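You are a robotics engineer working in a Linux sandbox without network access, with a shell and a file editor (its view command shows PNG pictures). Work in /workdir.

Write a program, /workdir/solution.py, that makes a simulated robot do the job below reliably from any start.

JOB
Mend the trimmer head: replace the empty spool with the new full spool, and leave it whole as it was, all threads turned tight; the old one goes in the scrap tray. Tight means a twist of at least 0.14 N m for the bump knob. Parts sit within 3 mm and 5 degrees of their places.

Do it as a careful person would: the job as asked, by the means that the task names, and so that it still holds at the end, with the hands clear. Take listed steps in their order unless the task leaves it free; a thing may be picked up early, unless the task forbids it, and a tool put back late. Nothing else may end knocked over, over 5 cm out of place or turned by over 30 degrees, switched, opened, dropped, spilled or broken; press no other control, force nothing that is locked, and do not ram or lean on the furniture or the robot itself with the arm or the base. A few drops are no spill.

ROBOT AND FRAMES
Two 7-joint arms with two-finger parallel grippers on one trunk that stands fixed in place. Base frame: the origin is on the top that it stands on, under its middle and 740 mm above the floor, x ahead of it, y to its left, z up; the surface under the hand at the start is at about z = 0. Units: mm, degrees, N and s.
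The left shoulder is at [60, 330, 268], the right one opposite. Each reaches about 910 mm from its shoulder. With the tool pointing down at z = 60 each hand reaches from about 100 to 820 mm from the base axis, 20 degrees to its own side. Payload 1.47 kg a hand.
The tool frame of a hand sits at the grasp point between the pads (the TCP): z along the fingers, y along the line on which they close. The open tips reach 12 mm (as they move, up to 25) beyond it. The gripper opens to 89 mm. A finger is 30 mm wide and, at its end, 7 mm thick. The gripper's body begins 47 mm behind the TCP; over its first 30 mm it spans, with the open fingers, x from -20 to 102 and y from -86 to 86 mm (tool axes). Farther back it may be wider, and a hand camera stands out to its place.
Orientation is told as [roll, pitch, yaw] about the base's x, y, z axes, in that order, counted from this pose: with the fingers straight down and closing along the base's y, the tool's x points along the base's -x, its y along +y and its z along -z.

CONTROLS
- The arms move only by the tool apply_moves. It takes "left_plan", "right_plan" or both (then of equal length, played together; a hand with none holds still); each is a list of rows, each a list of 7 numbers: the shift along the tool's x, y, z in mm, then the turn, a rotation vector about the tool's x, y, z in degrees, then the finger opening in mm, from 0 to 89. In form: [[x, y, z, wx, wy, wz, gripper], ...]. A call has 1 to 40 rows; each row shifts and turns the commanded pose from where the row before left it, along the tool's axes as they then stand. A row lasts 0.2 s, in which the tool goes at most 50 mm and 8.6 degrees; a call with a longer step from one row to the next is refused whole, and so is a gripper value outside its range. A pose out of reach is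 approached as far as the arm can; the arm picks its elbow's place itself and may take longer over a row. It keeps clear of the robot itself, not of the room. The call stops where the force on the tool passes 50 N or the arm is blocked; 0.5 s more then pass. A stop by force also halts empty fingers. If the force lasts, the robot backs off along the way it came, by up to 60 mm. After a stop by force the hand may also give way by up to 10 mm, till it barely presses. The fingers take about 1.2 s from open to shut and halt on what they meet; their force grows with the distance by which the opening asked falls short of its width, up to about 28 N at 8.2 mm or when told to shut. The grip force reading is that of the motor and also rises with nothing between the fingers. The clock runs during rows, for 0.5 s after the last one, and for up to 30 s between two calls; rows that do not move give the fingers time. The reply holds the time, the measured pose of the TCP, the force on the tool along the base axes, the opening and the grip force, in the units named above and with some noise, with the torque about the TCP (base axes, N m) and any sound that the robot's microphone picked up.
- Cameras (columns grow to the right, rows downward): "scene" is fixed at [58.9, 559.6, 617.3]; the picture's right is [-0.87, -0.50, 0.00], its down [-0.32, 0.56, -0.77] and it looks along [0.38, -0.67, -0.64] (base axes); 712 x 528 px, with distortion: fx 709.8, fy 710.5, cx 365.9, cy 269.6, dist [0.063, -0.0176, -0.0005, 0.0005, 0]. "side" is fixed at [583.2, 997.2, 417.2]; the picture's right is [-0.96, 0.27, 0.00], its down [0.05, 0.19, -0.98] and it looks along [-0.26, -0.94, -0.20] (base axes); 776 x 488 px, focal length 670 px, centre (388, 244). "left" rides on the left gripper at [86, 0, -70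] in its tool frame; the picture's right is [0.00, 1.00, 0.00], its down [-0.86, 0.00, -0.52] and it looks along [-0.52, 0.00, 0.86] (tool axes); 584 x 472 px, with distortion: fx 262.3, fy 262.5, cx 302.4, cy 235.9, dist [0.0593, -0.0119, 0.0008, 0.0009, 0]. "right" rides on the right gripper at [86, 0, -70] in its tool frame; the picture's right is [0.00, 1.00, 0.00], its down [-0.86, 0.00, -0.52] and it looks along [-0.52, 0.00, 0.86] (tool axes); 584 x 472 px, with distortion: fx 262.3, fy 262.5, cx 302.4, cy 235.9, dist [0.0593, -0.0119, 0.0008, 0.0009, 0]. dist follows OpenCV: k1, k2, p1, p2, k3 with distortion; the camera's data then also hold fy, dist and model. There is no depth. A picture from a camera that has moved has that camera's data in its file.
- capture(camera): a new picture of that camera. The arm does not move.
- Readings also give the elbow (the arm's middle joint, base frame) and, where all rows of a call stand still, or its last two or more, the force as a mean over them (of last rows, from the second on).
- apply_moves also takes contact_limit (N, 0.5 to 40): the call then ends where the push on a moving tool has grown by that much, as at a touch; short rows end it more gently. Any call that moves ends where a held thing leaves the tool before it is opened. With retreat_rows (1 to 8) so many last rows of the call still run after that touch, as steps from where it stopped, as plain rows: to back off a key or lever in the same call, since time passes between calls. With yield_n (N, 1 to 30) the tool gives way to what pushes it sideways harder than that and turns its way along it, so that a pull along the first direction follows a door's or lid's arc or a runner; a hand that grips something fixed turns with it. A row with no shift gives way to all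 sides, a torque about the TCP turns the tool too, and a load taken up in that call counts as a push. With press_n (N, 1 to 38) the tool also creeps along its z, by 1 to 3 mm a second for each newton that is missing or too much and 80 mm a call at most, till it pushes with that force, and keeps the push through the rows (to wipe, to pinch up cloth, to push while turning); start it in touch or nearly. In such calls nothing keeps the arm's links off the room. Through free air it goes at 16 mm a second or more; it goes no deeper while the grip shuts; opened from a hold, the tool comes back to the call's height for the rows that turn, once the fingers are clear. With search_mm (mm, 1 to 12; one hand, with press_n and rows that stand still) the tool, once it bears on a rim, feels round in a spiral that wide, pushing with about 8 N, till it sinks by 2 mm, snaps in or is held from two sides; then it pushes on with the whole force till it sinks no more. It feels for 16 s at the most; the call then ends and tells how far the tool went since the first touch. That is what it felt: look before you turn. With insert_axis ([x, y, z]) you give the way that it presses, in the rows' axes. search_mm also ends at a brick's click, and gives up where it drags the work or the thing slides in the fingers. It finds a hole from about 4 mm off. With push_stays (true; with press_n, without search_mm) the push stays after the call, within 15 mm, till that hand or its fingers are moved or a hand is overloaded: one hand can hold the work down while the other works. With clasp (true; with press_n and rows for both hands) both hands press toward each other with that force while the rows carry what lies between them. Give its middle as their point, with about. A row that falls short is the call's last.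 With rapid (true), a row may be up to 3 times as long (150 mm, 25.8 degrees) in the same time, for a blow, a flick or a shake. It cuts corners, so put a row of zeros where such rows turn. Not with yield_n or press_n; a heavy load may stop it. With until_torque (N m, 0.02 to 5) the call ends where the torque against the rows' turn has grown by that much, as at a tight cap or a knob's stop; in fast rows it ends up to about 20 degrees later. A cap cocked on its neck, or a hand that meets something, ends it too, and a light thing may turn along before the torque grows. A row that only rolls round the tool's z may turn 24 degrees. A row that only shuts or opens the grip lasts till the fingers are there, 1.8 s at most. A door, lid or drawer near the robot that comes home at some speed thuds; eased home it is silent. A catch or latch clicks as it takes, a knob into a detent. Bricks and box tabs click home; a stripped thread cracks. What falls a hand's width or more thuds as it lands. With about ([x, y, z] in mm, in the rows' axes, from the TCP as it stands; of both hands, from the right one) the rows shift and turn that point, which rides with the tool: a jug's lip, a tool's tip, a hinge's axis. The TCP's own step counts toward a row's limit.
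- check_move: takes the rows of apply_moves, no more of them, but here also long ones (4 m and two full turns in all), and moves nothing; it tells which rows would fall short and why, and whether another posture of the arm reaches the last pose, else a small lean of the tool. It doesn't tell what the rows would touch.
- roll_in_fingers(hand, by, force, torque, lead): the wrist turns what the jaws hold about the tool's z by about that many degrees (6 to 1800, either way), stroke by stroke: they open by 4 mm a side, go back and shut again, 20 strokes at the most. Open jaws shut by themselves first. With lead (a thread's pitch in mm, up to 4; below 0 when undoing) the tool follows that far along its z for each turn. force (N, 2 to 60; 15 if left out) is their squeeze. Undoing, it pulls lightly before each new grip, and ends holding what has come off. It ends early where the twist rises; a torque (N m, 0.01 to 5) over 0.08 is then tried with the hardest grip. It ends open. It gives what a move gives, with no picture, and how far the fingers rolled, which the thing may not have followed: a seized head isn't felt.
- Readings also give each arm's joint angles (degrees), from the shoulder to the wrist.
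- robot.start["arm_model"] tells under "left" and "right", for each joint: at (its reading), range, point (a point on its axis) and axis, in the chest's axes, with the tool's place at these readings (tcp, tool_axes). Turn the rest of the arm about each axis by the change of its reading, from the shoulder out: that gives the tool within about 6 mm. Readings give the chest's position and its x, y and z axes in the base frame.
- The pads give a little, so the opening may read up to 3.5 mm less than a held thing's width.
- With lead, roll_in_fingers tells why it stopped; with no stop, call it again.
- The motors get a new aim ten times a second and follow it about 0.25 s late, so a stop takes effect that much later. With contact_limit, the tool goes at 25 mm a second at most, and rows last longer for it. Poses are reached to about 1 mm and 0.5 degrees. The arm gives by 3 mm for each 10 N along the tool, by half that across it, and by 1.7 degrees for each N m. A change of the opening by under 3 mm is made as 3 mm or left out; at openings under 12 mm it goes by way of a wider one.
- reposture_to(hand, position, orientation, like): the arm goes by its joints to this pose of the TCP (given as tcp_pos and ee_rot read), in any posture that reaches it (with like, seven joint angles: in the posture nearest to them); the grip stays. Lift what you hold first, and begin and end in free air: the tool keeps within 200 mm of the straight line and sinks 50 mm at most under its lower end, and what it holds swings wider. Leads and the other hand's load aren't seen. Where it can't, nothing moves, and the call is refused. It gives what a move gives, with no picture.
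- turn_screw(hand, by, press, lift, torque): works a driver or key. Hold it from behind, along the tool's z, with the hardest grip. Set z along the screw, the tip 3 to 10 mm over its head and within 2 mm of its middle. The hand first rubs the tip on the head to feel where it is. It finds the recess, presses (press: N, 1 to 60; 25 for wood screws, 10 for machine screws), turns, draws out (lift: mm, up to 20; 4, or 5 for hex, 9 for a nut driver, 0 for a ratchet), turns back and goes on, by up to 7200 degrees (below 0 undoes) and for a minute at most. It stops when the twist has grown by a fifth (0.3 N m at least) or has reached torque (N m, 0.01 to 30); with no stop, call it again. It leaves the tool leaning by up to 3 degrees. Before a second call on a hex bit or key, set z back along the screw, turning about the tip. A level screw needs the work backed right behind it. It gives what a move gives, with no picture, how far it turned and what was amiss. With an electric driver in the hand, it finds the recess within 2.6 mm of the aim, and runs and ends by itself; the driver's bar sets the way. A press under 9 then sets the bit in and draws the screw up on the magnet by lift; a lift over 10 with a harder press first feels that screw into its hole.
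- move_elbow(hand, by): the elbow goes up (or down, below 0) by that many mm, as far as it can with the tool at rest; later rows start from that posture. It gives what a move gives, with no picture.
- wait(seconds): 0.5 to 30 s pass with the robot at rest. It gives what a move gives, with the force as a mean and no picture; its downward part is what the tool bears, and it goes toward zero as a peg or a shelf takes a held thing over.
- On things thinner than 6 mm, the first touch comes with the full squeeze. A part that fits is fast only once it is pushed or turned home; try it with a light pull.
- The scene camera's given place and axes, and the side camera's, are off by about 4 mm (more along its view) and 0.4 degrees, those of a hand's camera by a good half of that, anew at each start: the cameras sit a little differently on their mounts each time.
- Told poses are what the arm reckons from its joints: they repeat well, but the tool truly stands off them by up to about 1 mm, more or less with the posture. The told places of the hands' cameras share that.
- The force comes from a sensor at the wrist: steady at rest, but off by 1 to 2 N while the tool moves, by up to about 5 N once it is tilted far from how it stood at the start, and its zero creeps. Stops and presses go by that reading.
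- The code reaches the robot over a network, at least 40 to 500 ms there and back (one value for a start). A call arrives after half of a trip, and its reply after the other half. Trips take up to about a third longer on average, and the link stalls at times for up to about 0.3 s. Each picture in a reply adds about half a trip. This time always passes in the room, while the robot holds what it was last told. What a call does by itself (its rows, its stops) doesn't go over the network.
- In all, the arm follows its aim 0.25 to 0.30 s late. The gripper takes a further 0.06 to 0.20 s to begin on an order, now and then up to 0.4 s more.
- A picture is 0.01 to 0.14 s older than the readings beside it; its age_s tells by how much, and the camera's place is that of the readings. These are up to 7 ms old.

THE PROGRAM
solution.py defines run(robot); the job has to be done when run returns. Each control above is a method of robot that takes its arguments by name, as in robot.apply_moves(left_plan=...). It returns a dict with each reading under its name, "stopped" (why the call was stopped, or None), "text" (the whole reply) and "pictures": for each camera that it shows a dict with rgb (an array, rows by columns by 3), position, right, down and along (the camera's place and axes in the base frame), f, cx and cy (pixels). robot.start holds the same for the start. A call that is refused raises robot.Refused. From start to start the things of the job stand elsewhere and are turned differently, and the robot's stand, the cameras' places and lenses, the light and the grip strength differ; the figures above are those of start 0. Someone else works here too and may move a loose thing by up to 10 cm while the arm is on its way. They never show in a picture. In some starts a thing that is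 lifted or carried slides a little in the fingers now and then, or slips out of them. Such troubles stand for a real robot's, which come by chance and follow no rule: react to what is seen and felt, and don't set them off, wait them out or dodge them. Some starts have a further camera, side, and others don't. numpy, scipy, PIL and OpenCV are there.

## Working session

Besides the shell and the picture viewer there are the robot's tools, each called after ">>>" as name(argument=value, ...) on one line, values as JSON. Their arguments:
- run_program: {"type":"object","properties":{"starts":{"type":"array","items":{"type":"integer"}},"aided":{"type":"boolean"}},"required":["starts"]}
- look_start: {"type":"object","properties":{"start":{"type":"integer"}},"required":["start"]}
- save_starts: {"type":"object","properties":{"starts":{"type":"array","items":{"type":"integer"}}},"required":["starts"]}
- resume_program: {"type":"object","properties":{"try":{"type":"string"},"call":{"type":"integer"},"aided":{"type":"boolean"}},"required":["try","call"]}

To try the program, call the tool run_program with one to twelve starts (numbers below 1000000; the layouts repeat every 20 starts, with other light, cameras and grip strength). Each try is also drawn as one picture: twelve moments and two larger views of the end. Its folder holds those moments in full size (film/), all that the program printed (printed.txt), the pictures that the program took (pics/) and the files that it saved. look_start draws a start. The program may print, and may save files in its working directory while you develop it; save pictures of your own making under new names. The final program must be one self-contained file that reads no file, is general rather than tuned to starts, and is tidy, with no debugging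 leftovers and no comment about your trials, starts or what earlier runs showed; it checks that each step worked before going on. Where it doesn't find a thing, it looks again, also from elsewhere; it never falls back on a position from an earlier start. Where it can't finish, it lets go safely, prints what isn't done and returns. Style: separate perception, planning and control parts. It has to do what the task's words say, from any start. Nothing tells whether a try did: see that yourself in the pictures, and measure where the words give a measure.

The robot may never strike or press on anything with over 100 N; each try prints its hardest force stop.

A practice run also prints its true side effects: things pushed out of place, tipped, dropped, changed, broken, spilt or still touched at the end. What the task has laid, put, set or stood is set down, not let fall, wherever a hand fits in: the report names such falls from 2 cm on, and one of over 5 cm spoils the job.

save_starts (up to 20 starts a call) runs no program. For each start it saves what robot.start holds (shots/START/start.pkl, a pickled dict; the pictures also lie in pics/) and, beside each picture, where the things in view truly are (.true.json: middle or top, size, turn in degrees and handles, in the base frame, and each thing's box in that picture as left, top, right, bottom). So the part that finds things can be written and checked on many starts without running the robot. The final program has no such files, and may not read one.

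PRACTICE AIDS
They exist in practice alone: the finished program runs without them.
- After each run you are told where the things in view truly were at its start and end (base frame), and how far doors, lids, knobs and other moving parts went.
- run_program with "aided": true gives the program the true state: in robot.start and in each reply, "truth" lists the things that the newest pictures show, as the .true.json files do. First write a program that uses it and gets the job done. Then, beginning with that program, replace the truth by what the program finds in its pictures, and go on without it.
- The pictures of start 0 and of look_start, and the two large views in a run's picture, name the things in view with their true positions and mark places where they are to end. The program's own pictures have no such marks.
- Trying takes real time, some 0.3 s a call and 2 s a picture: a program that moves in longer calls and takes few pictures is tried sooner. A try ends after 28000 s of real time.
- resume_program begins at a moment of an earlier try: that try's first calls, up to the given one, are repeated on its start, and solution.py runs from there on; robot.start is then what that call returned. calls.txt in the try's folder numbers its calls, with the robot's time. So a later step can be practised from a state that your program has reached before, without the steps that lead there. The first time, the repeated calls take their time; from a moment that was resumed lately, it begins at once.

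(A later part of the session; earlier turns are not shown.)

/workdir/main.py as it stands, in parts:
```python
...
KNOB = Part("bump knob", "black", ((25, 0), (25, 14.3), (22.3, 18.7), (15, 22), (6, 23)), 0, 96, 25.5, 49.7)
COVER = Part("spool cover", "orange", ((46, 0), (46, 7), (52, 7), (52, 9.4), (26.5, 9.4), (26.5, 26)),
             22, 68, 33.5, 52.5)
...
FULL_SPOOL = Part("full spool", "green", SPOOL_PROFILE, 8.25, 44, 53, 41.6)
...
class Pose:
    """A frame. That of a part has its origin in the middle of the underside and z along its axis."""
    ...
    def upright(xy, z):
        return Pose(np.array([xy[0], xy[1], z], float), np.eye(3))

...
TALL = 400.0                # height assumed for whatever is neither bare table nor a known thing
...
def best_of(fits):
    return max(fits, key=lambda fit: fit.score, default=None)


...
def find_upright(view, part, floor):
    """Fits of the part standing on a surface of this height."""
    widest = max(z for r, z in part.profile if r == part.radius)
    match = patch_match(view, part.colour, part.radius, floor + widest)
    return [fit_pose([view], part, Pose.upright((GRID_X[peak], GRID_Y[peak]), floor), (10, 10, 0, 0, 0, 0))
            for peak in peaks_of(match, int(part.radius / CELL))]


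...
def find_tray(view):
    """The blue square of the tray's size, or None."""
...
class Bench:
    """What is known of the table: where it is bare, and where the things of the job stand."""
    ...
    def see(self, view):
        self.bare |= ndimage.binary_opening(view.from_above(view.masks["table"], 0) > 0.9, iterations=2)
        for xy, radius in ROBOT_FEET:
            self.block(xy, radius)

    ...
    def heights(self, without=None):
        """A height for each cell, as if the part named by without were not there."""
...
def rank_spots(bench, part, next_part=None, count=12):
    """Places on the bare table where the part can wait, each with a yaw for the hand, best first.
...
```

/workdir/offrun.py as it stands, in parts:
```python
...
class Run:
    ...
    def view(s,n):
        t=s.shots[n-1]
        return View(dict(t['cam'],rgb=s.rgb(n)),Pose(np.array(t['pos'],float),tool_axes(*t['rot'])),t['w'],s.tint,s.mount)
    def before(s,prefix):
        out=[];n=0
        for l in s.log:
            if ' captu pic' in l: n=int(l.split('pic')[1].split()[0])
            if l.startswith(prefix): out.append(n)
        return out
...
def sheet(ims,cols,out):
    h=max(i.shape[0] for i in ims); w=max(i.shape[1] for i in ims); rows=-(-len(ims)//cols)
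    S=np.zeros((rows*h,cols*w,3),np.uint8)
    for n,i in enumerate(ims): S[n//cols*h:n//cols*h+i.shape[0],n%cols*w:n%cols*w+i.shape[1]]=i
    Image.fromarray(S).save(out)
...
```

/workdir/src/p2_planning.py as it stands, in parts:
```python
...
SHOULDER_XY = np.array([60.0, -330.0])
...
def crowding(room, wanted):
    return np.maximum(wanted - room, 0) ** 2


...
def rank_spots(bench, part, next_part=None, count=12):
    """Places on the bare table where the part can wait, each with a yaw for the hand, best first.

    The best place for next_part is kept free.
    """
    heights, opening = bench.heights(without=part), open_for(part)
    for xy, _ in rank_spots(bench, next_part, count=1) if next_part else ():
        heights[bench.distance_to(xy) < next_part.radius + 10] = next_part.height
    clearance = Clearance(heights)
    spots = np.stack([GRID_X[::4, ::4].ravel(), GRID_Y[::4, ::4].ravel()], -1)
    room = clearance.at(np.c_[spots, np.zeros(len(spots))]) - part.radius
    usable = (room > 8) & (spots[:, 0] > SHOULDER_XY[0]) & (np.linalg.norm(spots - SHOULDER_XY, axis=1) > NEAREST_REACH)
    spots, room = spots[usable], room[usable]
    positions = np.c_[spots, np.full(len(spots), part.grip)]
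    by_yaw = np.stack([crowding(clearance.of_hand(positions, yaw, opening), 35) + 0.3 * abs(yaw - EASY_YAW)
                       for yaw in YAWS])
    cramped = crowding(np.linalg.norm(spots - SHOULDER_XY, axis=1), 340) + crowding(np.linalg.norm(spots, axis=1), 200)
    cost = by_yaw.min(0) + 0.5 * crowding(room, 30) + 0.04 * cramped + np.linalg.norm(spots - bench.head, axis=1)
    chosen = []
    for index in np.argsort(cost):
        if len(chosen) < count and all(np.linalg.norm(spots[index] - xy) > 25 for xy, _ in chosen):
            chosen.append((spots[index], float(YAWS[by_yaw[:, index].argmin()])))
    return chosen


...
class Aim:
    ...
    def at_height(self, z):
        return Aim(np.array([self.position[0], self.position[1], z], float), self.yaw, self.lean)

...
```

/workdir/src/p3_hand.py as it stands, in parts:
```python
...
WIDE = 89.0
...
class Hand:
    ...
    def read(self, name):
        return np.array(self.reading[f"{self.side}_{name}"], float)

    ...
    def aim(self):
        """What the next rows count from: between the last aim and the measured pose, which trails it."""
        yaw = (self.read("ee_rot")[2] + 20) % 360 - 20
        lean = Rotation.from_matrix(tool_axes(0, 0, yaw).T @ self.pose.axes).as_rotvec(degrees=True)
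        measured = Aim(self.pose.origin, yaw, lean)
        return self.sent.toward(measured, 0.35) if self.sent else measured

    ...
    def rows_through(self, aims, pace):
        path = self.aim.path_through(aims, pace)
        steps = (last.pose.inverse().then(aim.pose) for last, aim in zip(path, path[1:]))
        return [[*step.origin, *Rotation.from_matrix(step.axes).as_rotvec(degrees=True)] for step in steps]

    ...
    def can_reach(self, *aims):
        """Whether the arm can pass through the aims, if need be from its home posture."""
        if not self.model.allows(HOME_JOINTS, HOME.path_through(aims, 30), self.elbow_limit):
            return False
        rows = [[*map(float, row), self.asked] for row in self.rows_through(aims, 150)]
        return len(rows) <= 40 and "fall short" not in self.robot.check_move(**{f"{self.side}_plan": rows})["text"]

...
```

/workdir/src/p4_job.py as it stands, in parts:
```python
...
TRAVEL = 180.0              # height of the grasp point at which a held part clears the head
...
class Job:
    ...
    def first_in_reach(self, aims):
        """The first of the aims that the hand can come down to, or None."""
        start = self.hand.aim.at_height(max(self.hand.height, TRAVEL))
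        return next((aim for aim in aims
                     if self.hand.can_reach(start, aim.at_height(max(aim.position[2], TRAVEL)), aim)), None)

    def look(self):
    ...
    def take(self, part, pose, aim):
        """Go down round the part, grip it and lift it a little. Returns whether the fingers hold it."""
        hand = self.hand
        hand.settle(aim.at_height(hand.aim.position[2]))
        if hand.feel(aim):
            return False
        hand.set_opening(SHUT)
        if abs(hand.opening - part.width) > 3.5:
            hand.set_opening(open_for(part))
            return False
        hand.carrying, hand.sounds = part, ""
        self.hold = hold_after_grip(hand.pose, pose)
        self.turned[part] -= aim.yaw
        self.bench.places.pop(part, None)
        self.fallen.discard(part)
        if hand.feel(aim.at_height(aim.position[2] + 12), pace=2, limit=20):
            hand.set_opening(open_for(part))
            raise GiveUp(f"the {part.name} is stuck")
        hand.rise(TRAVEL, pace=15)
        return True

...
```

View /workdir/runs/023_start102/film.png

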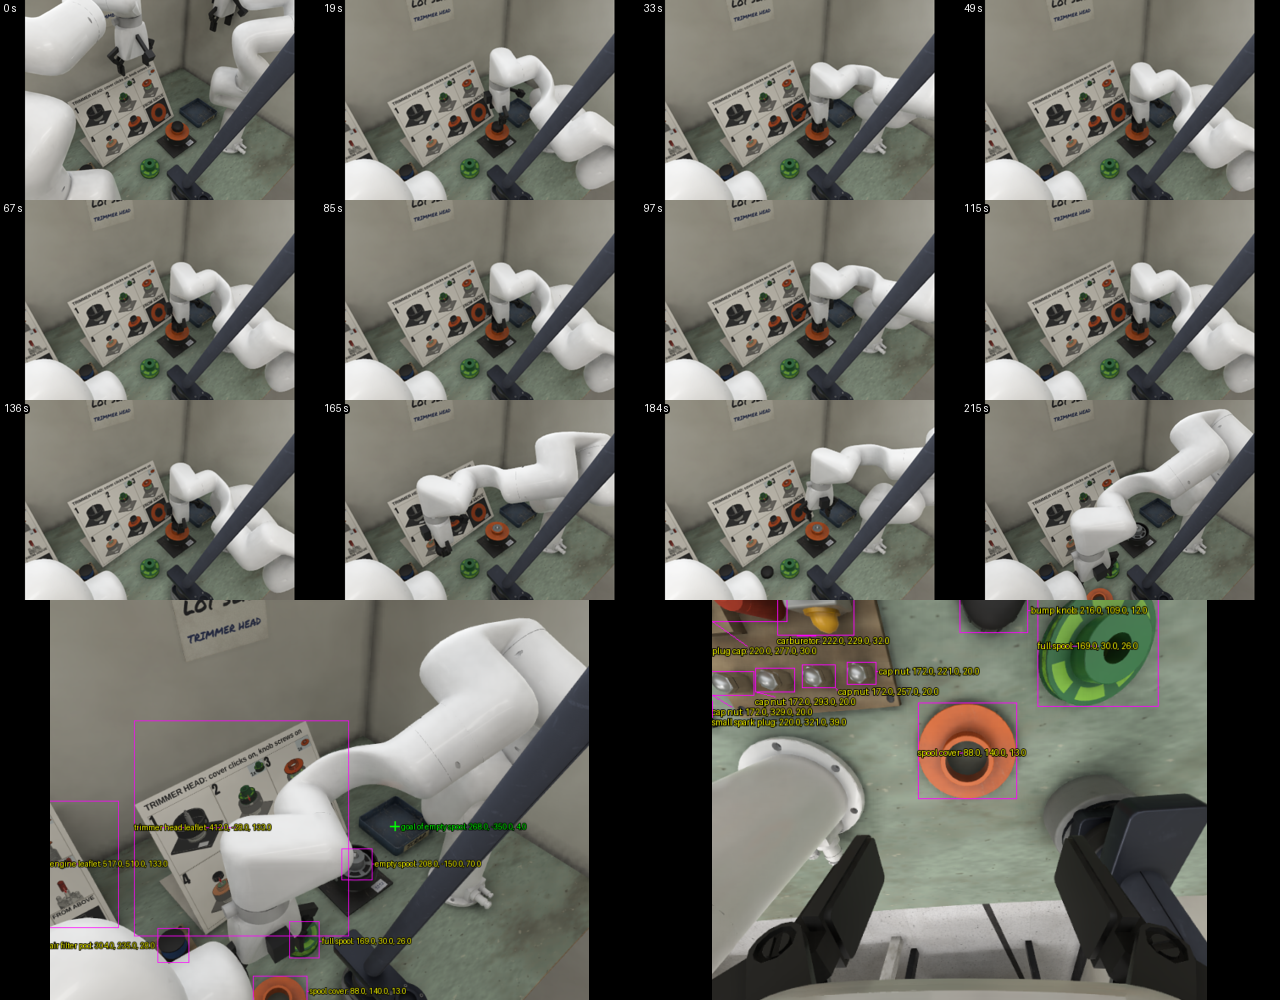

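```bash
cd /workdir && cat t15.py | head -40; for f in runs/0{19,21,23}*/log.txt; do echo -n "$(echo $f | cut -d/ -f2) "; grep -A1 "^# free" $f | grep apply | awk '{gsub(/[\[\],]/,""); printf "(%d %d y%d) ", $5,$6,$10}'; echo; done | sed 's/_start/ /' | awk '{printf "L%d %s | ", $2%20, substr($0,8)} END{print ""}'
```

```text
from offrun import *
import main,time
main.note=lambda *a:None
R=Run('021_start51'); V=[R.view(n) for n in (11,12)]
t=time.time(); f=find_fallen(V,COVER,(344,60)); print(f.pose.origin,f.pose.tilt,f.score,time.time()-t)
V=[R.view(n) for n in (3,4,5)]
t=time.time(); f=find_fallen(V,KNOB,(300,-90)); print(f.pose.origin,f.pose.tilt,f.score,time.time()-t)
R=Run('021_start44'); tr=find_tray(R.view(1)); main.note=print
print(tr, tr.shows_in(R.view(13)), [Tray(tr.xy+d,tr.yaw).shows_in(R.view(13)) for d in ((25,0),(-25,0),(0,25),(0,-25))])
L0 (167 -19 y-140) (248 60 y159) (369 -294 y119)  | L2 (201 108 y70) (120 140 y69) (284 -347 y119)  | L3 (152 76 y-139) (280 107 y129) (323 -243 y119)  | L5 (310 156 y100) (232 44 y174) (369 -299 y120)  | L6 (231 201 y99) (312 108 y159) (320 -239 y120)  | L9 (184 156 y160) (296 107 y144) (373 -252 y119)  | L1 (136 59 y-154) (328 155 y-155) (321 -248 y119)  | L4 (376 204 y-139) (167 107 y160)  | L8 (376 155 y-140) (167 92 y175) (317 -247 y120)  | L10 (360 123 y-154) (167 12 y-155) (367 -243 y120)  | L11 (183 -3 y100) (344 60 y159)  | L12 (345 76 y-155) (232 60 y159) (318 -296 y120)  | L13 (200 -19 y-170) (376 -4 y114) (363 -343 y120)  | L14 (152 76 y84) (297 108 y160) (319 -245 y119)  | L15 (311 35 y115) (184 28 y-110) (136 140 y160) (286 -293 y119)  | L16 (136 140 y159) (247 108 y145) (317 -250 y120)  | L17 (296 187 y85) (183 107 y160) (317 -248 y119)  | L18 (312 92 y129) (135 59 y-154) (319 -251 y119)  | L0  (167 -36 y-155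) (247 60 y160)  | L1  (136 60 y-154) (329 156 y-155)  | L2  (216 107 y85) (88 139 y175)  | L3  (152 76 y-140) (280 108 y129)  | L4  (377 203 y-140) (166 108 y160)  | L5  (295 156 y99) (233 44 y174)  | L6  (216 204 y84) (312 108 y160)  | L7  (199 -20 y175) (375 -3 y115)  | L8  (375 172 y-154) (167 92 y174)  | L9  (392 155 y-155) (279 107 y160)  | L10  (359 108 y-154) (169 12 y-155)  | L11  (183 11 y85) (343 59 y160)  | 
```

```bash
cd /workdir && cat > t19.py <<'EOF'
"""draw height maps and chosen spots"""
from offrun import *
import main,sys; main.note=lambda *a:None
ims=[]
for d in sys.argv[1:]:
    R=Run(d); b=Bench(); b.head=R.head; n=R.before('# STEP take off the knob')[0]
    for i in range(1,n+1):
        v=R.view(i); b.see(v)
        if i<3:
            b.tray=find_tray(v) or b.tray
            f=best_of(f for f in find_upright(v,FULL_SPOOL,0) if f.score>.5)
            if f: b.places[FULL_SPOOL]=f.pose
    k=rank_spots(b,KNOB,COVER)[0]; b.places[KNOB]=Pose.upright(k[0],0); c=rank_spots(b,COVER); 
    h=b.heights(); im=np.stack([np.where(h==TALL,60,255-np.minimum(h,130)*1.2)]*3,-1).astype(np.uint8)
    im=cv2.resize(im,None,fx=3,fy=3,interpolation=cv2.INTER_NEAREST)
    px=lambda xy:(int((xy[1]+660)/4*3),int((xy[0]+40)/4*3))
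    for j,(xy,yaw) in enumerate(c[:4]): cv2.circle(im,px(xy),39,(255,120*(j>0),0),2 if j==0 else 1)
    print(d,k,c[:4]); ims.append(im[:390,250:750][::-1,::-1])
sheet(ims,2,'v/a.png')
EOF
python3 t19.py 023_start102 019_start42
```

```text
023_start102 (array([200., 108.]), 70.0) [(array([ 72., 156.]), 160.0), (array([ 88., 124.]), 100.0), (array([120., 140.]), 70.0), (array([ 72., 188.]), 145.0)]
019_start42 (array([200., 108.]), 70.0) [(array([ 72., 156.]), 160.0), (array([ 88., 124.]), 100.0), (array([120., 140.]), 70.0), (array([ 72., 188.]), 145.0)]
```

View /workdir/v/a.png

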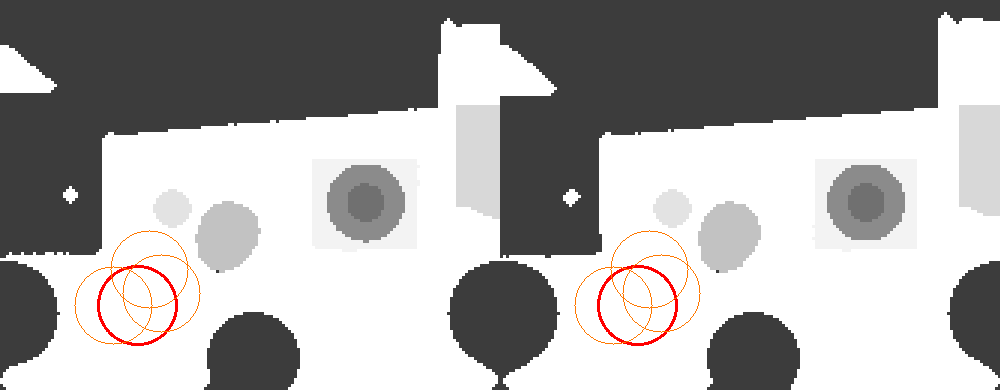

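```bash
cd /workdir && python3 - <<'EOF'
def sub(f, old, new):
    s=open(f).read(); assert s.count(old)==1, (f, s.count(old), old[:60]); open(f,'w').write(s.replace(old,new))
f='src/p2_planning.py'
sub(f,'''    cramped = crowding(np.linalg.norm(spots - SHOULDER_XY, axis=1), 340) + crowding(np.linalg.norm(spots, axis=1), 200)
''','''    cramped = (crowding(np.linalg.norm(spots - SHOULDER_XY, axis=1), 340) + crowding(np.linalg.norm(spots, axis=1), 200)
               + 10 * crowding(spots[:, 0], 140))
''')
J='src/p4_job.py'
sub(J,'''        start = self.hand.aim.at_height(max(self.hand.height, TRAVEL))
        return next((aim for aim in aims
                     if self.hand.can_reach(start, aim.at_height(max(aim.position[2], TRAVEL)), aim)), None)
''','''        hand = self.hand
        up = [hand.aim.at_height(TRAVEL)] if hand.height < TRAVEL - 25 else []
        return next((aim for aim in aims
                     if hand.can_reach(*up, aim.at_height(max(aim.position[2], TRAVEL)), aim)), None)
''')
sub('src/p3_hand.py','''        rows = [[*map(float, row), self.asked] for row in self.rows_through(aims, 150)]''','''        rows = [[*map(float, row), WIDE] for row in self.rows_through(aims, 150)]''')
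sub('t19.py','print(d,k,c[:4])','print(d,k,*[(tuple(xy.tolist()),y) for xy,y in c[:3]])')
EOF
python3 build.py debug.py; python3 t19.py 023_start102 023_start101 021_start55 021_start56 023_start104 023_start107
```

```text
023_start102 (array([232., -20.]), 130.0) ((136.0, 140.0), 70.0) ((216.0, 124.0), 115.0) ((168.0, 140.0), 85.0)
023_start101 (array([136.,  60.]), 205.0) ((328.0, 156.0), 205.0) ((328.0, 188.0), 175.0) ((360.0, 204.0), 85.0)
021_start55 (array([312.,  28.]), 115.0) ((136.0, 124.0), 160.0) ((136.0, 92.0), 160.0) ((136.0, 60.0), 205.0)
021_start56 (array([136., 140.]), 160.0) ((248.0, 108.0), 145.0) ((296.0, 108.0), 160.0) ((328.0, 108.0), 130.0)
023_start104 (array([184., 220.]), 85.0) ((168.0, 108.0), 160.0) ((136.0, 124.0), 160.0) ((200.0, 108.0), 220.0)
023_start107 (array([200., -20.]), 175.0) ((376.0, -4.0), 115.0) ((408.0, 60.0), 205.0) ((408.0, 92.0), 220.0)
```

View /workdir/v/a.png

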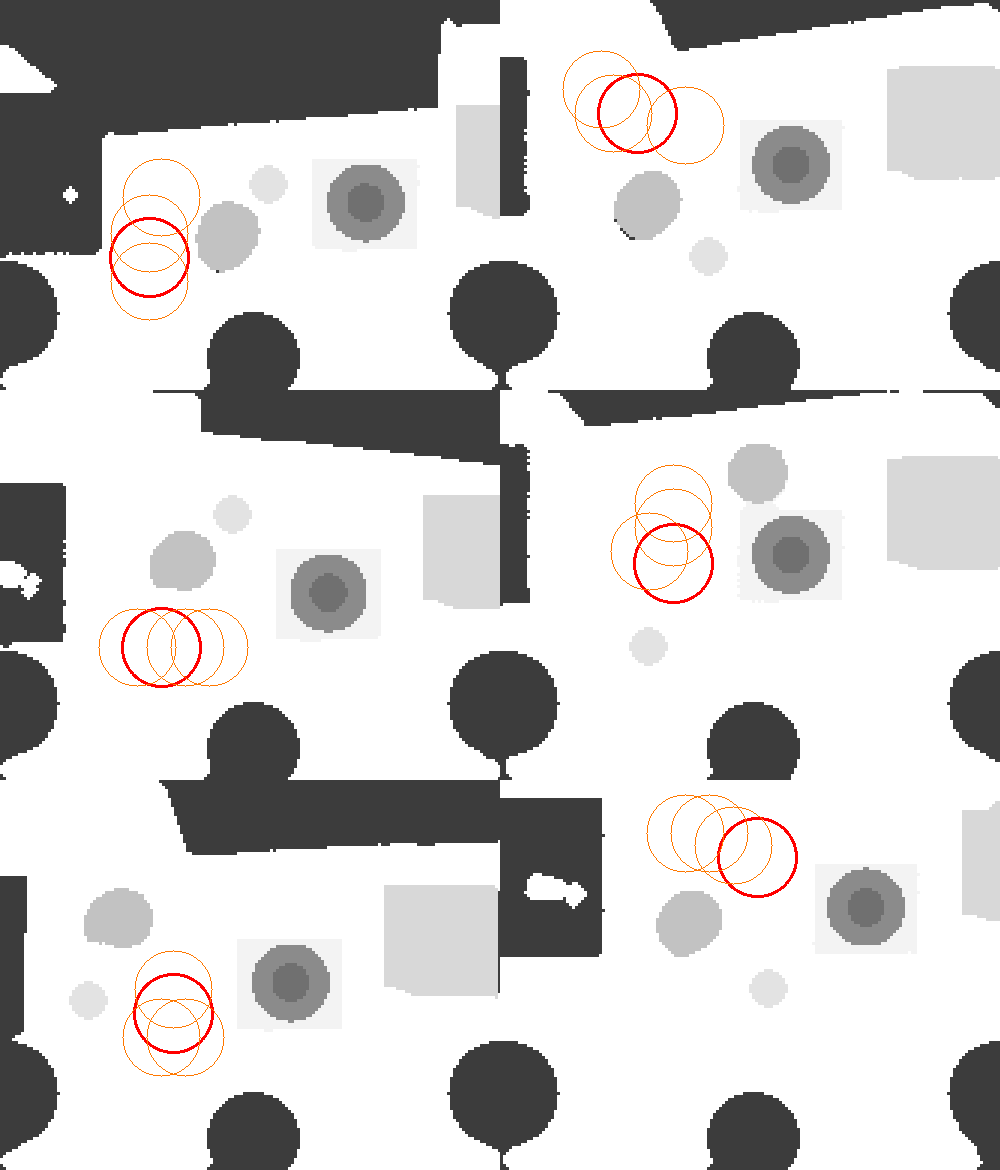

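>>> run_program(starts=[112,113,114,115,116,117,118,119,122,142,120,121])

```text
start 112: the program ran to its end; ended at 480 s after 296 calls; force stops 0; side effects: none; picture: runs/024_start112/film.png
truly, at the start (base frame, mm): full spool middle [86.0, 112.0, 26.0], turned 140.0 degrees; spool cover middle [258.0, -100.0, 81.0], turned -90.0 degrees; bump knob middle [258.0, -100.0, 108.0], turned -90.0 degrees; scrap top [318.0, -300.0, 4.0], turned -90.0 degrees; scrap tray middle [318.0, -300.0, 16.0], turned -90.0 degrees; trimmer head leaflet middle [531.0, -178.0, 133.0], turned -87.0 degrees; carburetor middle [272.0, 279.0, 32.0], turned -90.0 degrees; air filter pod middle [354.0, 285.0, 28.0], turned -90.0 degrees; cap nut middle [222.0, 271.0, 20.0], turned -90.0 degrees
truly, at the end (base frame, mm): full spool middle [258.0, -99.0, 70.0], turned 65.0 degrees; spool cover middle [258.0, -100.0, 81.0], turned -91.0 degrees; bump knob middle [258.0, -100.0, 108.0], turned -82.0 degrees; empty spool middle [317.0, -296.0, 30.0], turned -133.0 degrees; scrap top [318.0, -300.0, 4.0], turned -90.0 degrees; trimmer head leaflet middle [531.0, -178.0, 133.0], turned -87.0 degrees; scrap tray middle [318.0, -300.0, 16.0], turned -90.0 degrees; engine leaflet middle [566.0, 560.0, 133.0], turned -90.0 degrees; finned head middle [393.0, 485.0, 12.0], turned 0.0 degrees; small spark plug middle [270.0, 371.0, 39.0], turned -90.0 degrees; reed block middle [354.0, 367.0, 28.0], turned -90.0 degrees; cap nut middle [222.0, 379.0, 20.0], turned -90.0 degrees; plug cap middle [270.0, 327.0, 30.0], turned -90.0 degrees; cap nut middle [222.0, 343.0, 20.0], turned -90.0 degrees; air filter pod middle [354.0, 285.0, 28.0], turned -90.0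 degrees; carburetor middle [272.0, 279.0, 32.0], turned -90.0 degrees
The spool is changed and the knob is tight.

start 113: the program ran to its end; ended at 510 s after 292 calls; force stops 0; side effects: none; picture: runs/024_start113/film.png
truly, at the start (base frame, mm): full spool middle [273.0, 77.0, 26.0], turned 139.0 degrees; spool cover middle [308.0, -150.0, 81.0], turned -90.0 degrees; bump knob middle [308.0, -150.0, 108.0], turned -90.0 degrees; scrap top [368.0, -350.0, 4.0], turned -90.0 degrees; trimmer head leaflet middle [603.0, -173.0, 133.0], turned -91.0 degrees; scrap tray middle [368.0, -350.0, 16.0], turned -90.0 degrees; air filter pod middle [404.0, 235.0, 28.0], turned -90.0 degrees; carburetor middle [322.0, 229.0, 32.0], turned -90.0 degrees; plug cap middle [320.0, 277.0, 30.0], turned -90.0 degrees; reed block middle [404.0, 317.0, 28.0], turned -90.0 degrees
truly, at the end (base frame, mm): full spool middle [309.0, -150.0, 70.0], turned 139.0 degrees; spool cover middle [308.0, -150.0, 81.0], turned -94.0 degrees; bump knob middle [308.0, -150.0, 108.0], turned -169.0 degrees; empty spool middle [370.0, -348.0, 30.0], turned -131.0 degrees; scrap top [368.0, -350.0, 4.0], turned -90.0 degrees; trimmer head leaflet middle [603.0, -173.0, 133.0], turned -91.0 degrees; scrap tray middle [368.0, -350.0, 16.0], turned -90.0 degrees; small spark plug middle [320.0, 321.0, 39.0], turned -90.0 degrees; engine leaflet middle [617.0, 510.0, 133.0], turned -90.0 degrees; reed block middle [404.0, 317.0, 28.0], turned -90.0 degrees; cap nut middle [272.0, 329.0, 20.0], turned -90.0 degrees; plug cap middle [320.0, 277.0, 30.0], turned -90.0 degrees; cap nut middle [272.0, 293.0, 20.0], turned -90.0 degrees
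The spool is changed and the knob is tight.

start 114: the program ran to its end; ended at 367 s after 218 calls; force stops 0; side effects: none; picture: runs/024_start114/film.png
truly, at the start (base frame, mm): full spool middle [174.0, 155.0, 26.0], turned 158.0 degrees; spool cover middle [258.0, -50.0, 81.0], turned -90.0 degrees; bump knob middle [258.0, -50.0, 108.0], turned -90.0 degrees; scrap top [318.0, -250.0, 4.0], turned -90.0 degrees; scrap tray middle [318.0, -250.0, 16.0], turned -90.0 degrees; trimmer head leaflet middle [529.0, 6.0, 133.0], turned -92.0 degrees; air filter pod middle [354.0, 335.0, 28.0], turned -90.0 degrees; carburetor middle [272.0, 329.0, 32.0], turned -90.0 degrees
truly, at the end (base frame, mm): full spool middle [259.0, -50.0, 70.0], turned -114.0 degrees; spool cover middle [258.0, -50.0, 81.0], turned -91.0 degrees; bump knob middle [187.0, 139.0, 12.0], turned -94.0 degrees; empty spool middle [317.0, -244.0, 30.0], turned -130.0 degrees; scrap top [318.0, -250.0, 4.0], turned -90.0 degrees; trimmer head leaflet middle [529.0, 6.0, 133.0], turned -92.0 degrees; small spark plug middle [270.0, 421.0, 39.0], turned -90.0 degrees; reed block middle [354.0, 417.0, 28.0], turned -90.0 degrees; finned head middle [393.0, 535.0, 12.0], turned 0.0 degrees; plug cap middle [270.0, 377.0, 30.0], turned -90.0 degrees; engine leaflet middle [566.0, 610.0, 133.0], turned -90.0 degrees; cap nut middle [222.0, 429.0, 20.0], turned -90.0 degrees; cylinder barrel middle [393.0, 675.0, 27.0], turned -180.0 degrees; scrap tray middle [318.0, -250.0, 16.0], turned -90.0 degrees; cap nut middle [222.0, 393.0, 20.0], turned -90.0 degrees; air filter pod middle [354.0, 335.0, 28.0], turned -90.0 degrees
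Stopped: the right arm met something. Not done: screw the knob tight.

start 115: the program ran to its end; ended at 501 s after 309 calls; force stops 0; side effects: none; picture: runs/024_start115/film.png
truly, at the start (base frame, mm): full spool middle [251.0, 90.0, 26.0], turned 24.0 degrees; spool cover middle [208.0, -100.0, 81.0], turned -90.0 degrees; bump knob middle [208.0, -100.0, 108.0], turned -90.0 degrees; scrap top [268.0, -300.0, 4.0], turned -90.0 degrees; scrap tray middle [268.0, -300.0, 16.0], turned -90.0 degrees; trimmer head leaflet middle [494.0, -153.0, 133.0], turned -96.0 degrees
truly, at the end (base frame, mm): full spool middle [208.0, -100.0, 70.0], turned 24.0 degrees; spool cover middle [208.0, -100.0, 81.0], turned -91.0 degrees; bump knob middle [208.0, -100.0, 108.0], turned -118.0 degrees; empty spool middle [285.0, -293.0, 30.0], turned -130.0 degrees; scrap top [268.0, -300.0, 4.0], turned -90.0 degrees; engine leaflet middle [517.0, 560.0, 133.0], turned -90.0 degrees; trimmer head leaflet middle [494.0, -153.0, 133.0], turned -96.0 degrees; scrap tray middle [268.0, -300.0, 16.0], turned -90.0 degrees; cylinder barrel middle [343.0, 625.0, 27.0], turned 180.0 degrees; finned head middle [343.0, 485.0, 12.0], turned 0.0 degrees; reed block middle [304.0, 367.0, 28.0], turned -90.0 degrees; small spark plug middle [220.0, 371.0, 39.0], turned -90.0 degrees; plug cap middle [220.0, 327.0, 30.0], turned -90.0 degrees; cap nut middle [172.0, 379.0, 20.0], turned -90.0 degrees; air filter pod middle [304.0, 285.0, 28.0], turned -90.0 degrees; cap nut middle [172.0, 343.0, 20.0], turned -90.0 degrees
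The spool is changed and the knob is tight.

start 116: the program ran to its end; ended at 487 s after 304 calls; force stops 0; side effects: none; picture: runs/024_start116/film.png
truly, at the start (base frame, mm): full spool middle [366.0, -6.0, 26.0], turned -95.0 degrees; spool cover middle [258.0, -50.0, 81.0], turned -90.0 degrees; bump knob middle [258.0, -50.0, 108.0], turned -90.0 degrees; scrap top [318.0, -250.0, 4.0], turned -90.0 degrees; trimmer head leaflet middle [547.0, 20.0, 133.0], turned -83.0 degrees; scrap tray middle [318.0, -250.0, 16.0], turned -90.0 degrees; air filter pod middle [354.0, 335.0, 28.0], turned -90.0 degrees; carburetor middle [272.0, 329.0, 32.0], turned -90.0 degrees
truly, at the end (base frame, mm): full spool middle [259.0, -50.0, 70.0], turned -5.0 degrees; spool cover middle [258.0, -50.0, 81.0], turned -90.0 degrees; bump knob middle [258.0, -50.0, 108.0], turned 66.0 degrees; empty spool middle [321.0, -248.0, 30.0], turned -130.0 degrees; scrap top [318.0, -250.0, 4.0], turned -90.0 degrees; trimmer head leaflet middle [547.0, 20.0, 133.0], turned -83.0 degrees; small spark plug middle [270.0, 421.0, 39.0], turned -90.0 degrees; scrap tray middle [318.0, -250.0, 16.0], turned -90.0 degrees; reed block middle [354.0, 417.0, 28.0], turned -90.0 degrees; finned head middle [393.0, 535.0, 12.0], turned 0.0 degrees; plug cap middle [270.0, 377.0, 30.0], turned -90.0 degrees; engine leaflet middle [567.0, 610.0, 133.0], turned -90.0 degrees; cap nut middle [222.0, 429.0, 20.0], turned -90.0 degrees; cylinder barrel middle [393.0, 675.0, 27.0], turned 180.0 degrees; cap nut middle [222.0, 393.0, 20.0], turned -90.0 degrees; air filter pod middle [354.0, 335.0, 28.0], turned -90.0 degrees
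The spool is changed and the knob is tight.

start 117: the program ran to its end; ended at 518 s after 311 calls; force stops 0; side effects: none; picture: runs/024_start117/film.png
truly, at the start (base frame, mm): full spool middle [301.0, 81.0, 26.0], turned -113.0 degrees; spool cover middle [258.0, -50.0, 81.0], turned -90.0 degrees; bump knob middle [258.0, -50.0, 108.0], turned -90.0 degrees; scrap top [318.0, -250.0, 4.0], turned -90.0 degrees; trimmer head leaflet middle [509.0, 17.0, 133.0], turned -92.0 degrees; scrap tray middle [318.0, -250.0, 16.0], turned -90.0 degrees; air filter pod middle [354.0, 335.0, 28.0], turned -90.0 degrees; carburetor middle [272.0, 329.0, 32.0], turned -90.0 degrees; cap nut middle [222.0, 321.0, 20.0], turned -90.0 degrees
truly, at the end (base frame, mm): full spool middle [259.0, -50.0, 70.0], turned -118.0 degrees; spool cover middle [258.0, -50.0, 81.0], turned -90.0 degrees; bump knob middle [258.0, -50.0, 108.0], turned 32.0 degrees; empty spool middle [316.0, -242.0, 30.0], turned -130.0 degrees; scrap top [318.0, -250.0, 4.0], turned -90.0 degrees; trimmer head leaflet middle [509.0, 17.0, 133.0], turned -92.0 degrees; small spark plug middle [270.0, 421.0, 39.0], turned -90.0 degrees; scrap tray middle [318.0, -250.0, 16.0], turned -90.0 degrees; reed block middle [354.0, 417.0, 28.0], turned -90.0 degrees; finned head middle [393.0, 535.0, 12.0], turned 0.0 degrees; plug cap middle [270.0, 377.0, 30.0], turned -90.0 degrees; engine leaflet middle [566.0, 610.0, 133.0], turned -90.0 degrees; cap nut middle [222.0, 429.0, 20.0], turned -90.0 degrees; cap nut middle [222.0, 393.0, 20.0], turned -90.0 degrees; air filter pod middle [354.0, 335.0, 28.0], turned -90.0 degrees; carburetor middle [272.0, 329.0, 32.0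], turned -90.0 degrees
The spool is changed and the knob is tight.

start 118: the program ran to its end; ended at 557 s after 289 calls; force stops 0; side effects: none; picture: runs/024_start118/film.png
truly, at the start (base frame, mm): full spool middle [234.0, 145.0, 26.0], turned 69.0 degrees; spool cover middle [258.0, -50.0, 81.0], turned -90.0 degrees; bump knob middle [258.0, -50.0, 108.0], turned -90.0 degrees; scrap top [318.0, -250.0, 4.0], turned -90.0 degrees; trimmer head leaflet middle [528.0, 70.0, 133.0], turned -81.0 degrees; scrap tray middle [318.0, -250.0, 16.0], turned -90.0 degrees; air filter pod middle [354.0, 335.0, 28.0], turned -90.0 degrees
truly, at the end (base frame, mm): full spool middle [258.0, -50.0, 70.0], turned 69.0 degrees; spool cover middle [258.0, -50.0, 81.0], turned -90.0 degrees; bump knob middle [258.0, -50.0, 108.0], turned 84.0 degrees; empty spool middle [323.0, -251.0, 30.0], turned -130.0 degrees; scrap top [318.0, -250.0, 4.0], turned -90.0 degrees; trimmer head leaflet middle [528.0, 70.0, 133.0], turned -81.0 degrees; scrap tray middle [318.0, -250.0, 16.0], turned -90.0 degrees; small spark plug middle [270.0, 421.0, 39.0], turned -90.0 degrees; reed block middle [354.0, 417.0, 28.0], turned -90.0 degrees; finned head middle [393.0, 535.0, 12.0], turned 0.0 degrees; plug cap middle [270.0, 377.0, 30.0], turned -90.0 degrees; engine leaflet middle [566.0, 610.0, 133.0], turned -90.0 degrees; cap nut middle [222.0, 429.0, 20.0], turned -90.0 degrees; cylinder barrel middle [393.0, 675.0, 27.0], turned -180.0 degrees; air filter pod middle [354.0, 335.0, 28.0], turned -90.0 degrees; cap nut middle [222.0, 393.0, 20.0], turned -90.0 degrees
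The spool is changed and the knob is tight.

start 119: the program ran to its end; ended at 534 s after 299 calls; force stops 0; side effects: none; picture: runs/024_start119/film.png
truly, at the start (base frame, mm): full spool middle [170.0, 58.0, 26.0], turned -122.0 degrees; spool cover middle [308.0, -50.0, 81.0], turned -90.0 degrees; bump knob middle [308.0, -50.0, 108.0], turned -90.0 degrees; scrap top [368.0, -250.0, 4.0], turned -90.0 degrees; scrap tray middle [368.0, -250.0, 16.0], turned -90.0 degrees; trimmer head leaflet middle [599.0, -29.0, 133.0], turned -85.0 degrees; carburetor middle [322.0, 329.0, 32.0], turned -90.0 degrees; air filter pod middle [404.0, 335.0, 28.0], turned -90.0 degrees; cap nut middle [272.0, 321.0, 20.0], turned -90.0 degrees; plug cap middle [320.0, 377.0, 30.0], turned -90.0 degrees; cap nut middle [272.0, 357.0, 20.0], turned -90.0 degrees; reed block middle [404.0, 417.0, 28.0], turned -90.0 degrees; cap nut middle [272.0, 393.0, 20.0], turned -90.0 degrees; small spark plug middle [320.0, 421.0, 39.0], turned -90.0 degrees
truly, at the end (base frame, mm): full spool middle [309.0, -50.0, 70.0], turned -123.0 degrees; spool cover middle [308.0, -50.0, 81.0], turned -90.0 degrees; bump knob middle [308.0, -50.0, 108.0], turned 69.0 degrees; empty spool middle [368.0, -246.0, 30.0], turned -130.0 degrees; scrap top [368.0, -250.0, 4.0], turned -90.0 degrees; trimmer head leaflet middle [599.0, -29.0, 133.0], turned -85.0 degrees; small spark plug middle [320.0, 421.0, 39.0], turned -90.0 degrees; scrap tray middle [368.0, -250.0, 16.0], turned -90.0 degrees; reed block middle [404.0, 417.0, 28.0], turned -90.0 degrees; cap nut middle [272.0, 429.0, 20.0], turned -90.0 degrees; plug cap middle [320.0, 377.0, 30.0],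 turned -90.0 degrees; cap nut middle [272.0, 393.0, 20.0], turned -90.0 degrees; finned head middle [443.0, 535.0, 12.0], turned 0.0 degrees; carburetor middle [322.0, 329.0, 32.0], turned -90.0 degrees; cap nut middle [272.0, 357.0, 20.0], turned -90.0 degrees; cylinder barrel middle [443.0, 675.0, 27.0], turned -180.0 degrees
The spool is changed and the knob is tight.

start 122: the program ran to its end; ended at 525 s after 298 calls; force stops 0; side effects: none; picture: runs/024_start122/film.png
truly, at the start (base frame, mm): full spool middle [169.0, 30.0, 26.0], turned 129.0 degrees; spool cover middle [208.0, -150.0, 81.0], turned -90.0 degrees; bump knob middle [208.0, -150.0, 108.0], turned -90.0 degrees; scrap top [268.0, -350.0, 4.0], turned -90.0 degrees; trimmer head leaflet middle [412.0, -28.0, 133.0], turned -85.0 degrees; scrap tray middle [268.0, -350.0, 16.0], turned -90.0 degrees; air filter pod middle [304.0, 235.0, 28.0], turned -90.0 degrees; carburetor middle [222.0, 229.0, 32.0], turned -90.0 degrees
truly, at the end (base frame, mm): full spool middle [208.0, -150.0, 70.0], turned 129.0 degrees; spool cover middle [208.0, -150.0, 81.0], turned -90.0 degrees; bump knob middle [208.0, -150.0, 108.0], turned -36.0 degrees; empty spool middle [286.0, -351.0, 30.0], turned -130.0 degrees; scrap top [268.0, -350.0, 4.0], turned -90.0 degrees; trimmer head leaflet middle [412.0, -28.0, 133.0], turned -85.0 degrees; engine leaflet middle [517.0, 510.0, 133.0], turned -90.0 degrees; scrap tray middle [268.0, -350.0, 16.0], turned -90.0 degrees; finned head middle [343.0, 435.0, 12.0], turned 0.0 degrees; reed block middle [304.0, 317.0, 28.0], turned -90.0 degrees; small spark plug middle [220.0, 321.0, 39.0], turned -90.0 degrees
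The spool is changed and the knob is tight.

start 142: the program ran to its end; ended at 217 s after 127 calls; force stops 0; side effects: pressed on wallx- with the arm or base; picture: runs/024_start142/film.png
truly, at the start (base frame, mm): full spool middle [169.0, 30.0, 26.0], turned 129.0 degrees; spool cover middle [208.0, -150.0, 81.0], turned -90.0 degrees; bump knob middle [208.0, -150.0, 108.0], turned -90.0 degrees; scrap top [268.0, -350.0, 4.0], turned -90.0 degrees; trimmer head leaflet middle [412.0, -28.0, 133.0], turned -85.0 degrees; scrap tray middle [268.0, -350.0, 16.0], turned -90.0 degrees
truly, at the end (base frame, mm): full spool middle [169.0, 30.0, 26.0], turned 129.0 degrees; spool cover middle [137.0, 141.0, 13.0], turned 180.0 degrees; bump knob middle [216.0, -35.0, 12.0], turned -35.0 degrees; empty spool middle [208.0, -150.0, 70.0], turned -90.0 degrees; scrap top [268.0, -350.0, 4.0], turned -90.0 degrees; trimmer head leaflet middle [412.0, -28.0, 133.0], turned -85.0 degrees; engine leaflet middle [517.0, 510.0, 133.0], turned -90.0 degrees; finned head middle [343.0, 435.0, 12.0], turned 0.0 degrees; scrap tray middle [268.0, -350.0, 16.0], turned -90.0 degrees; reed block middle [304.0, 317.0, 28.0], turned -90.0 degrees; small spark plug middle [220.0, 321.0, 39.0], turned -90.0 degrees; carburetor middle [222.0, 229.0, 32.0], turned -90.0 degrees; cap nut middle [172.0, 221.0, 20.0], turned -90.0 degrees
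Stopped: the right arm met something. Not done: scrap the empty spool; put in the full spool; snap on the cover; screw the knob tight.

start 120: the program ran to its end; ended at 507 s after 293 calls; force stops 0; side effects: none; picture: runs/024_start120/film.png
truly, at the start (base frame, mm): full spool middle [361.0, 102.0, 26.0], turned -158.0 degrees; spool cover middle [308.0, -100.0, 81.0], turned -90.0 degrees; bump knob middle [308.0, -100.0, 108.0], turned -90.0 degrees; scrap top [368.0, -300.0, 4.0], turned -90.0 degrees; trimmer head leaflet middle [604.0, -84.0, 133.0], turned -88.0 degrees; scrap tray middle [368.0, -300.0, 16.0], turned -90.0 degrees; air filter pod middle [404.0, 285.0, 28.0], turned -90.0 degrees; carburetor middle [322.0, 279.0, 32.0], turned -90.0 degrees; cap nut middle [272.0, 271.0, 20.0], turned -90.0 degrees
truly, at the end (base frame, mm): full spool middle [309.0, -100.0, 70.0], turned -158.0 degrees; spool cover middle [308.0, -100.0, 81.0], turned -90.0 degrees; bump knob middle [308.0, -100.0, 108.0], turned 84.0 degrees; empty spool middle [368.0, -291.0, 30.0], turned -130.0 degrees; scrap top [368.0, -300.0, 4.0], turned -90.0 degrees; trimmer head leaflet middle [604.0, -84.0, 133.0], turned -88.0 degrees; scrap tray middle [368.0, -300.0, 16.0], turned -90.0 degrees; small spark plug middle [320.0, 371.0, 39.0], turned -90.0 degrees; cylinder barrel middle [443.0, 625.0, 27.0], turned 180.0 degrees; reed block middle [404.0, 367.0, 28.0], turned -90.0 degrees; cap nut middle [272.0, 379.0, 20.0], turned -90.0 degrees; finned head middle [443.0, 485.0, 12.0], turned 0.0 degrees; plug cap middle [320.0, 327.0, 30.0], turned -90.0 degrees; cap nut middle [272.0, 343.0, 20.0], turned -90.0 degrees; engine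 leaflet middle [617.0, 560.0, 133.0], turned -90.0 degrees; head gasket middle [404.0, 721.0, 19.0], turned -90.0 degrees
The spool is changed and the knob is tight.

start 121: the program ran to its end; ended at 553 s after 298 calls; force stops 0; side effects: none; picture: runs/024_start121/film.png
truly, at the start (base frame, mm): full spool middle [210.0, 136.0, 26.0], turned -15.0 degrees; spool cover middle [258.0, -50.0, 81.0], turned -90.0 degrees; bump knob middle [258.0, -50.0, 108.0], turned -90.0 degrees; scrap top [318.0, -250.0, 4.0], turned -90.0 degrees; scrap tray middle [318.0, -250.0, 16.0], turned -90.0 degrees; trimmer head leaflet middle [538.0, -92.0, 133.0], turned -81.0 degrees; air filter pod middle [354.0, 335.0, 28.0], turned -90.0 degrees; carburetor middle [272.0, 329.0, 32.0], turned -90.0 degrees; cap nut middle [222.0, 321.0, 20.0], turned -90.0 degrees; plug cap middle [270.0, 377.0, 30.0], turned -90.0 degrees; cap nut middle [222.0, 357.0, 20.0], turned -90.0 degrees; reed block middle [354.0, 417.0, 28.0], turned -90.0 degrees
truly, at the end (base frame, mm): full spool middle [259.0, -50.0, 70.0], turned -15.0 degrees; spool cover middle [258.0, -50.0, 81.0], turned -86.0 degrees; bump knob middle [258.0, -50.0, 108.0], turned 64.0 degrees; empty spool middle [321.0, -246.0, 30.0], turned -134.0 degrees; scrap top [318.0, -250.0, 4.0], turned -90.0 degrees; trimmer head leaflet middle [538.0, -92.0, 133.0], turned -81.0 degrees; small spark plug middle [270.0, 421.0, 39.0], turned -90.0 degrees; scrap tray middle [318.0, -250.0, 16.0], turned -90.0 degrees; reed block middle [354.0, 417.0, 28.0], turned -90.0 degrees; finned head middle [393.0, 535.0, 12.0], turned 0.0 degrees; plug cap middle [270.0, 377.0, 30.0], turned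 -90.0 degrees; engine leaflet middle [566.0, 610.0, 133.0], turned -90.0 degrees; cap nut middle [222.0, 429.0, 20.0], turned -90.0 degrees; cap nut middle [222.0, 393.0, 20.0], turned -90.0 degrees; air filter pod middle [354.0, 335.0, 28.0], turned -90.0 degrees; carburetor middle [272.0, 329.0, 32.0], turned -90.0 degrees
The spool is changed and the knob is tight.
```

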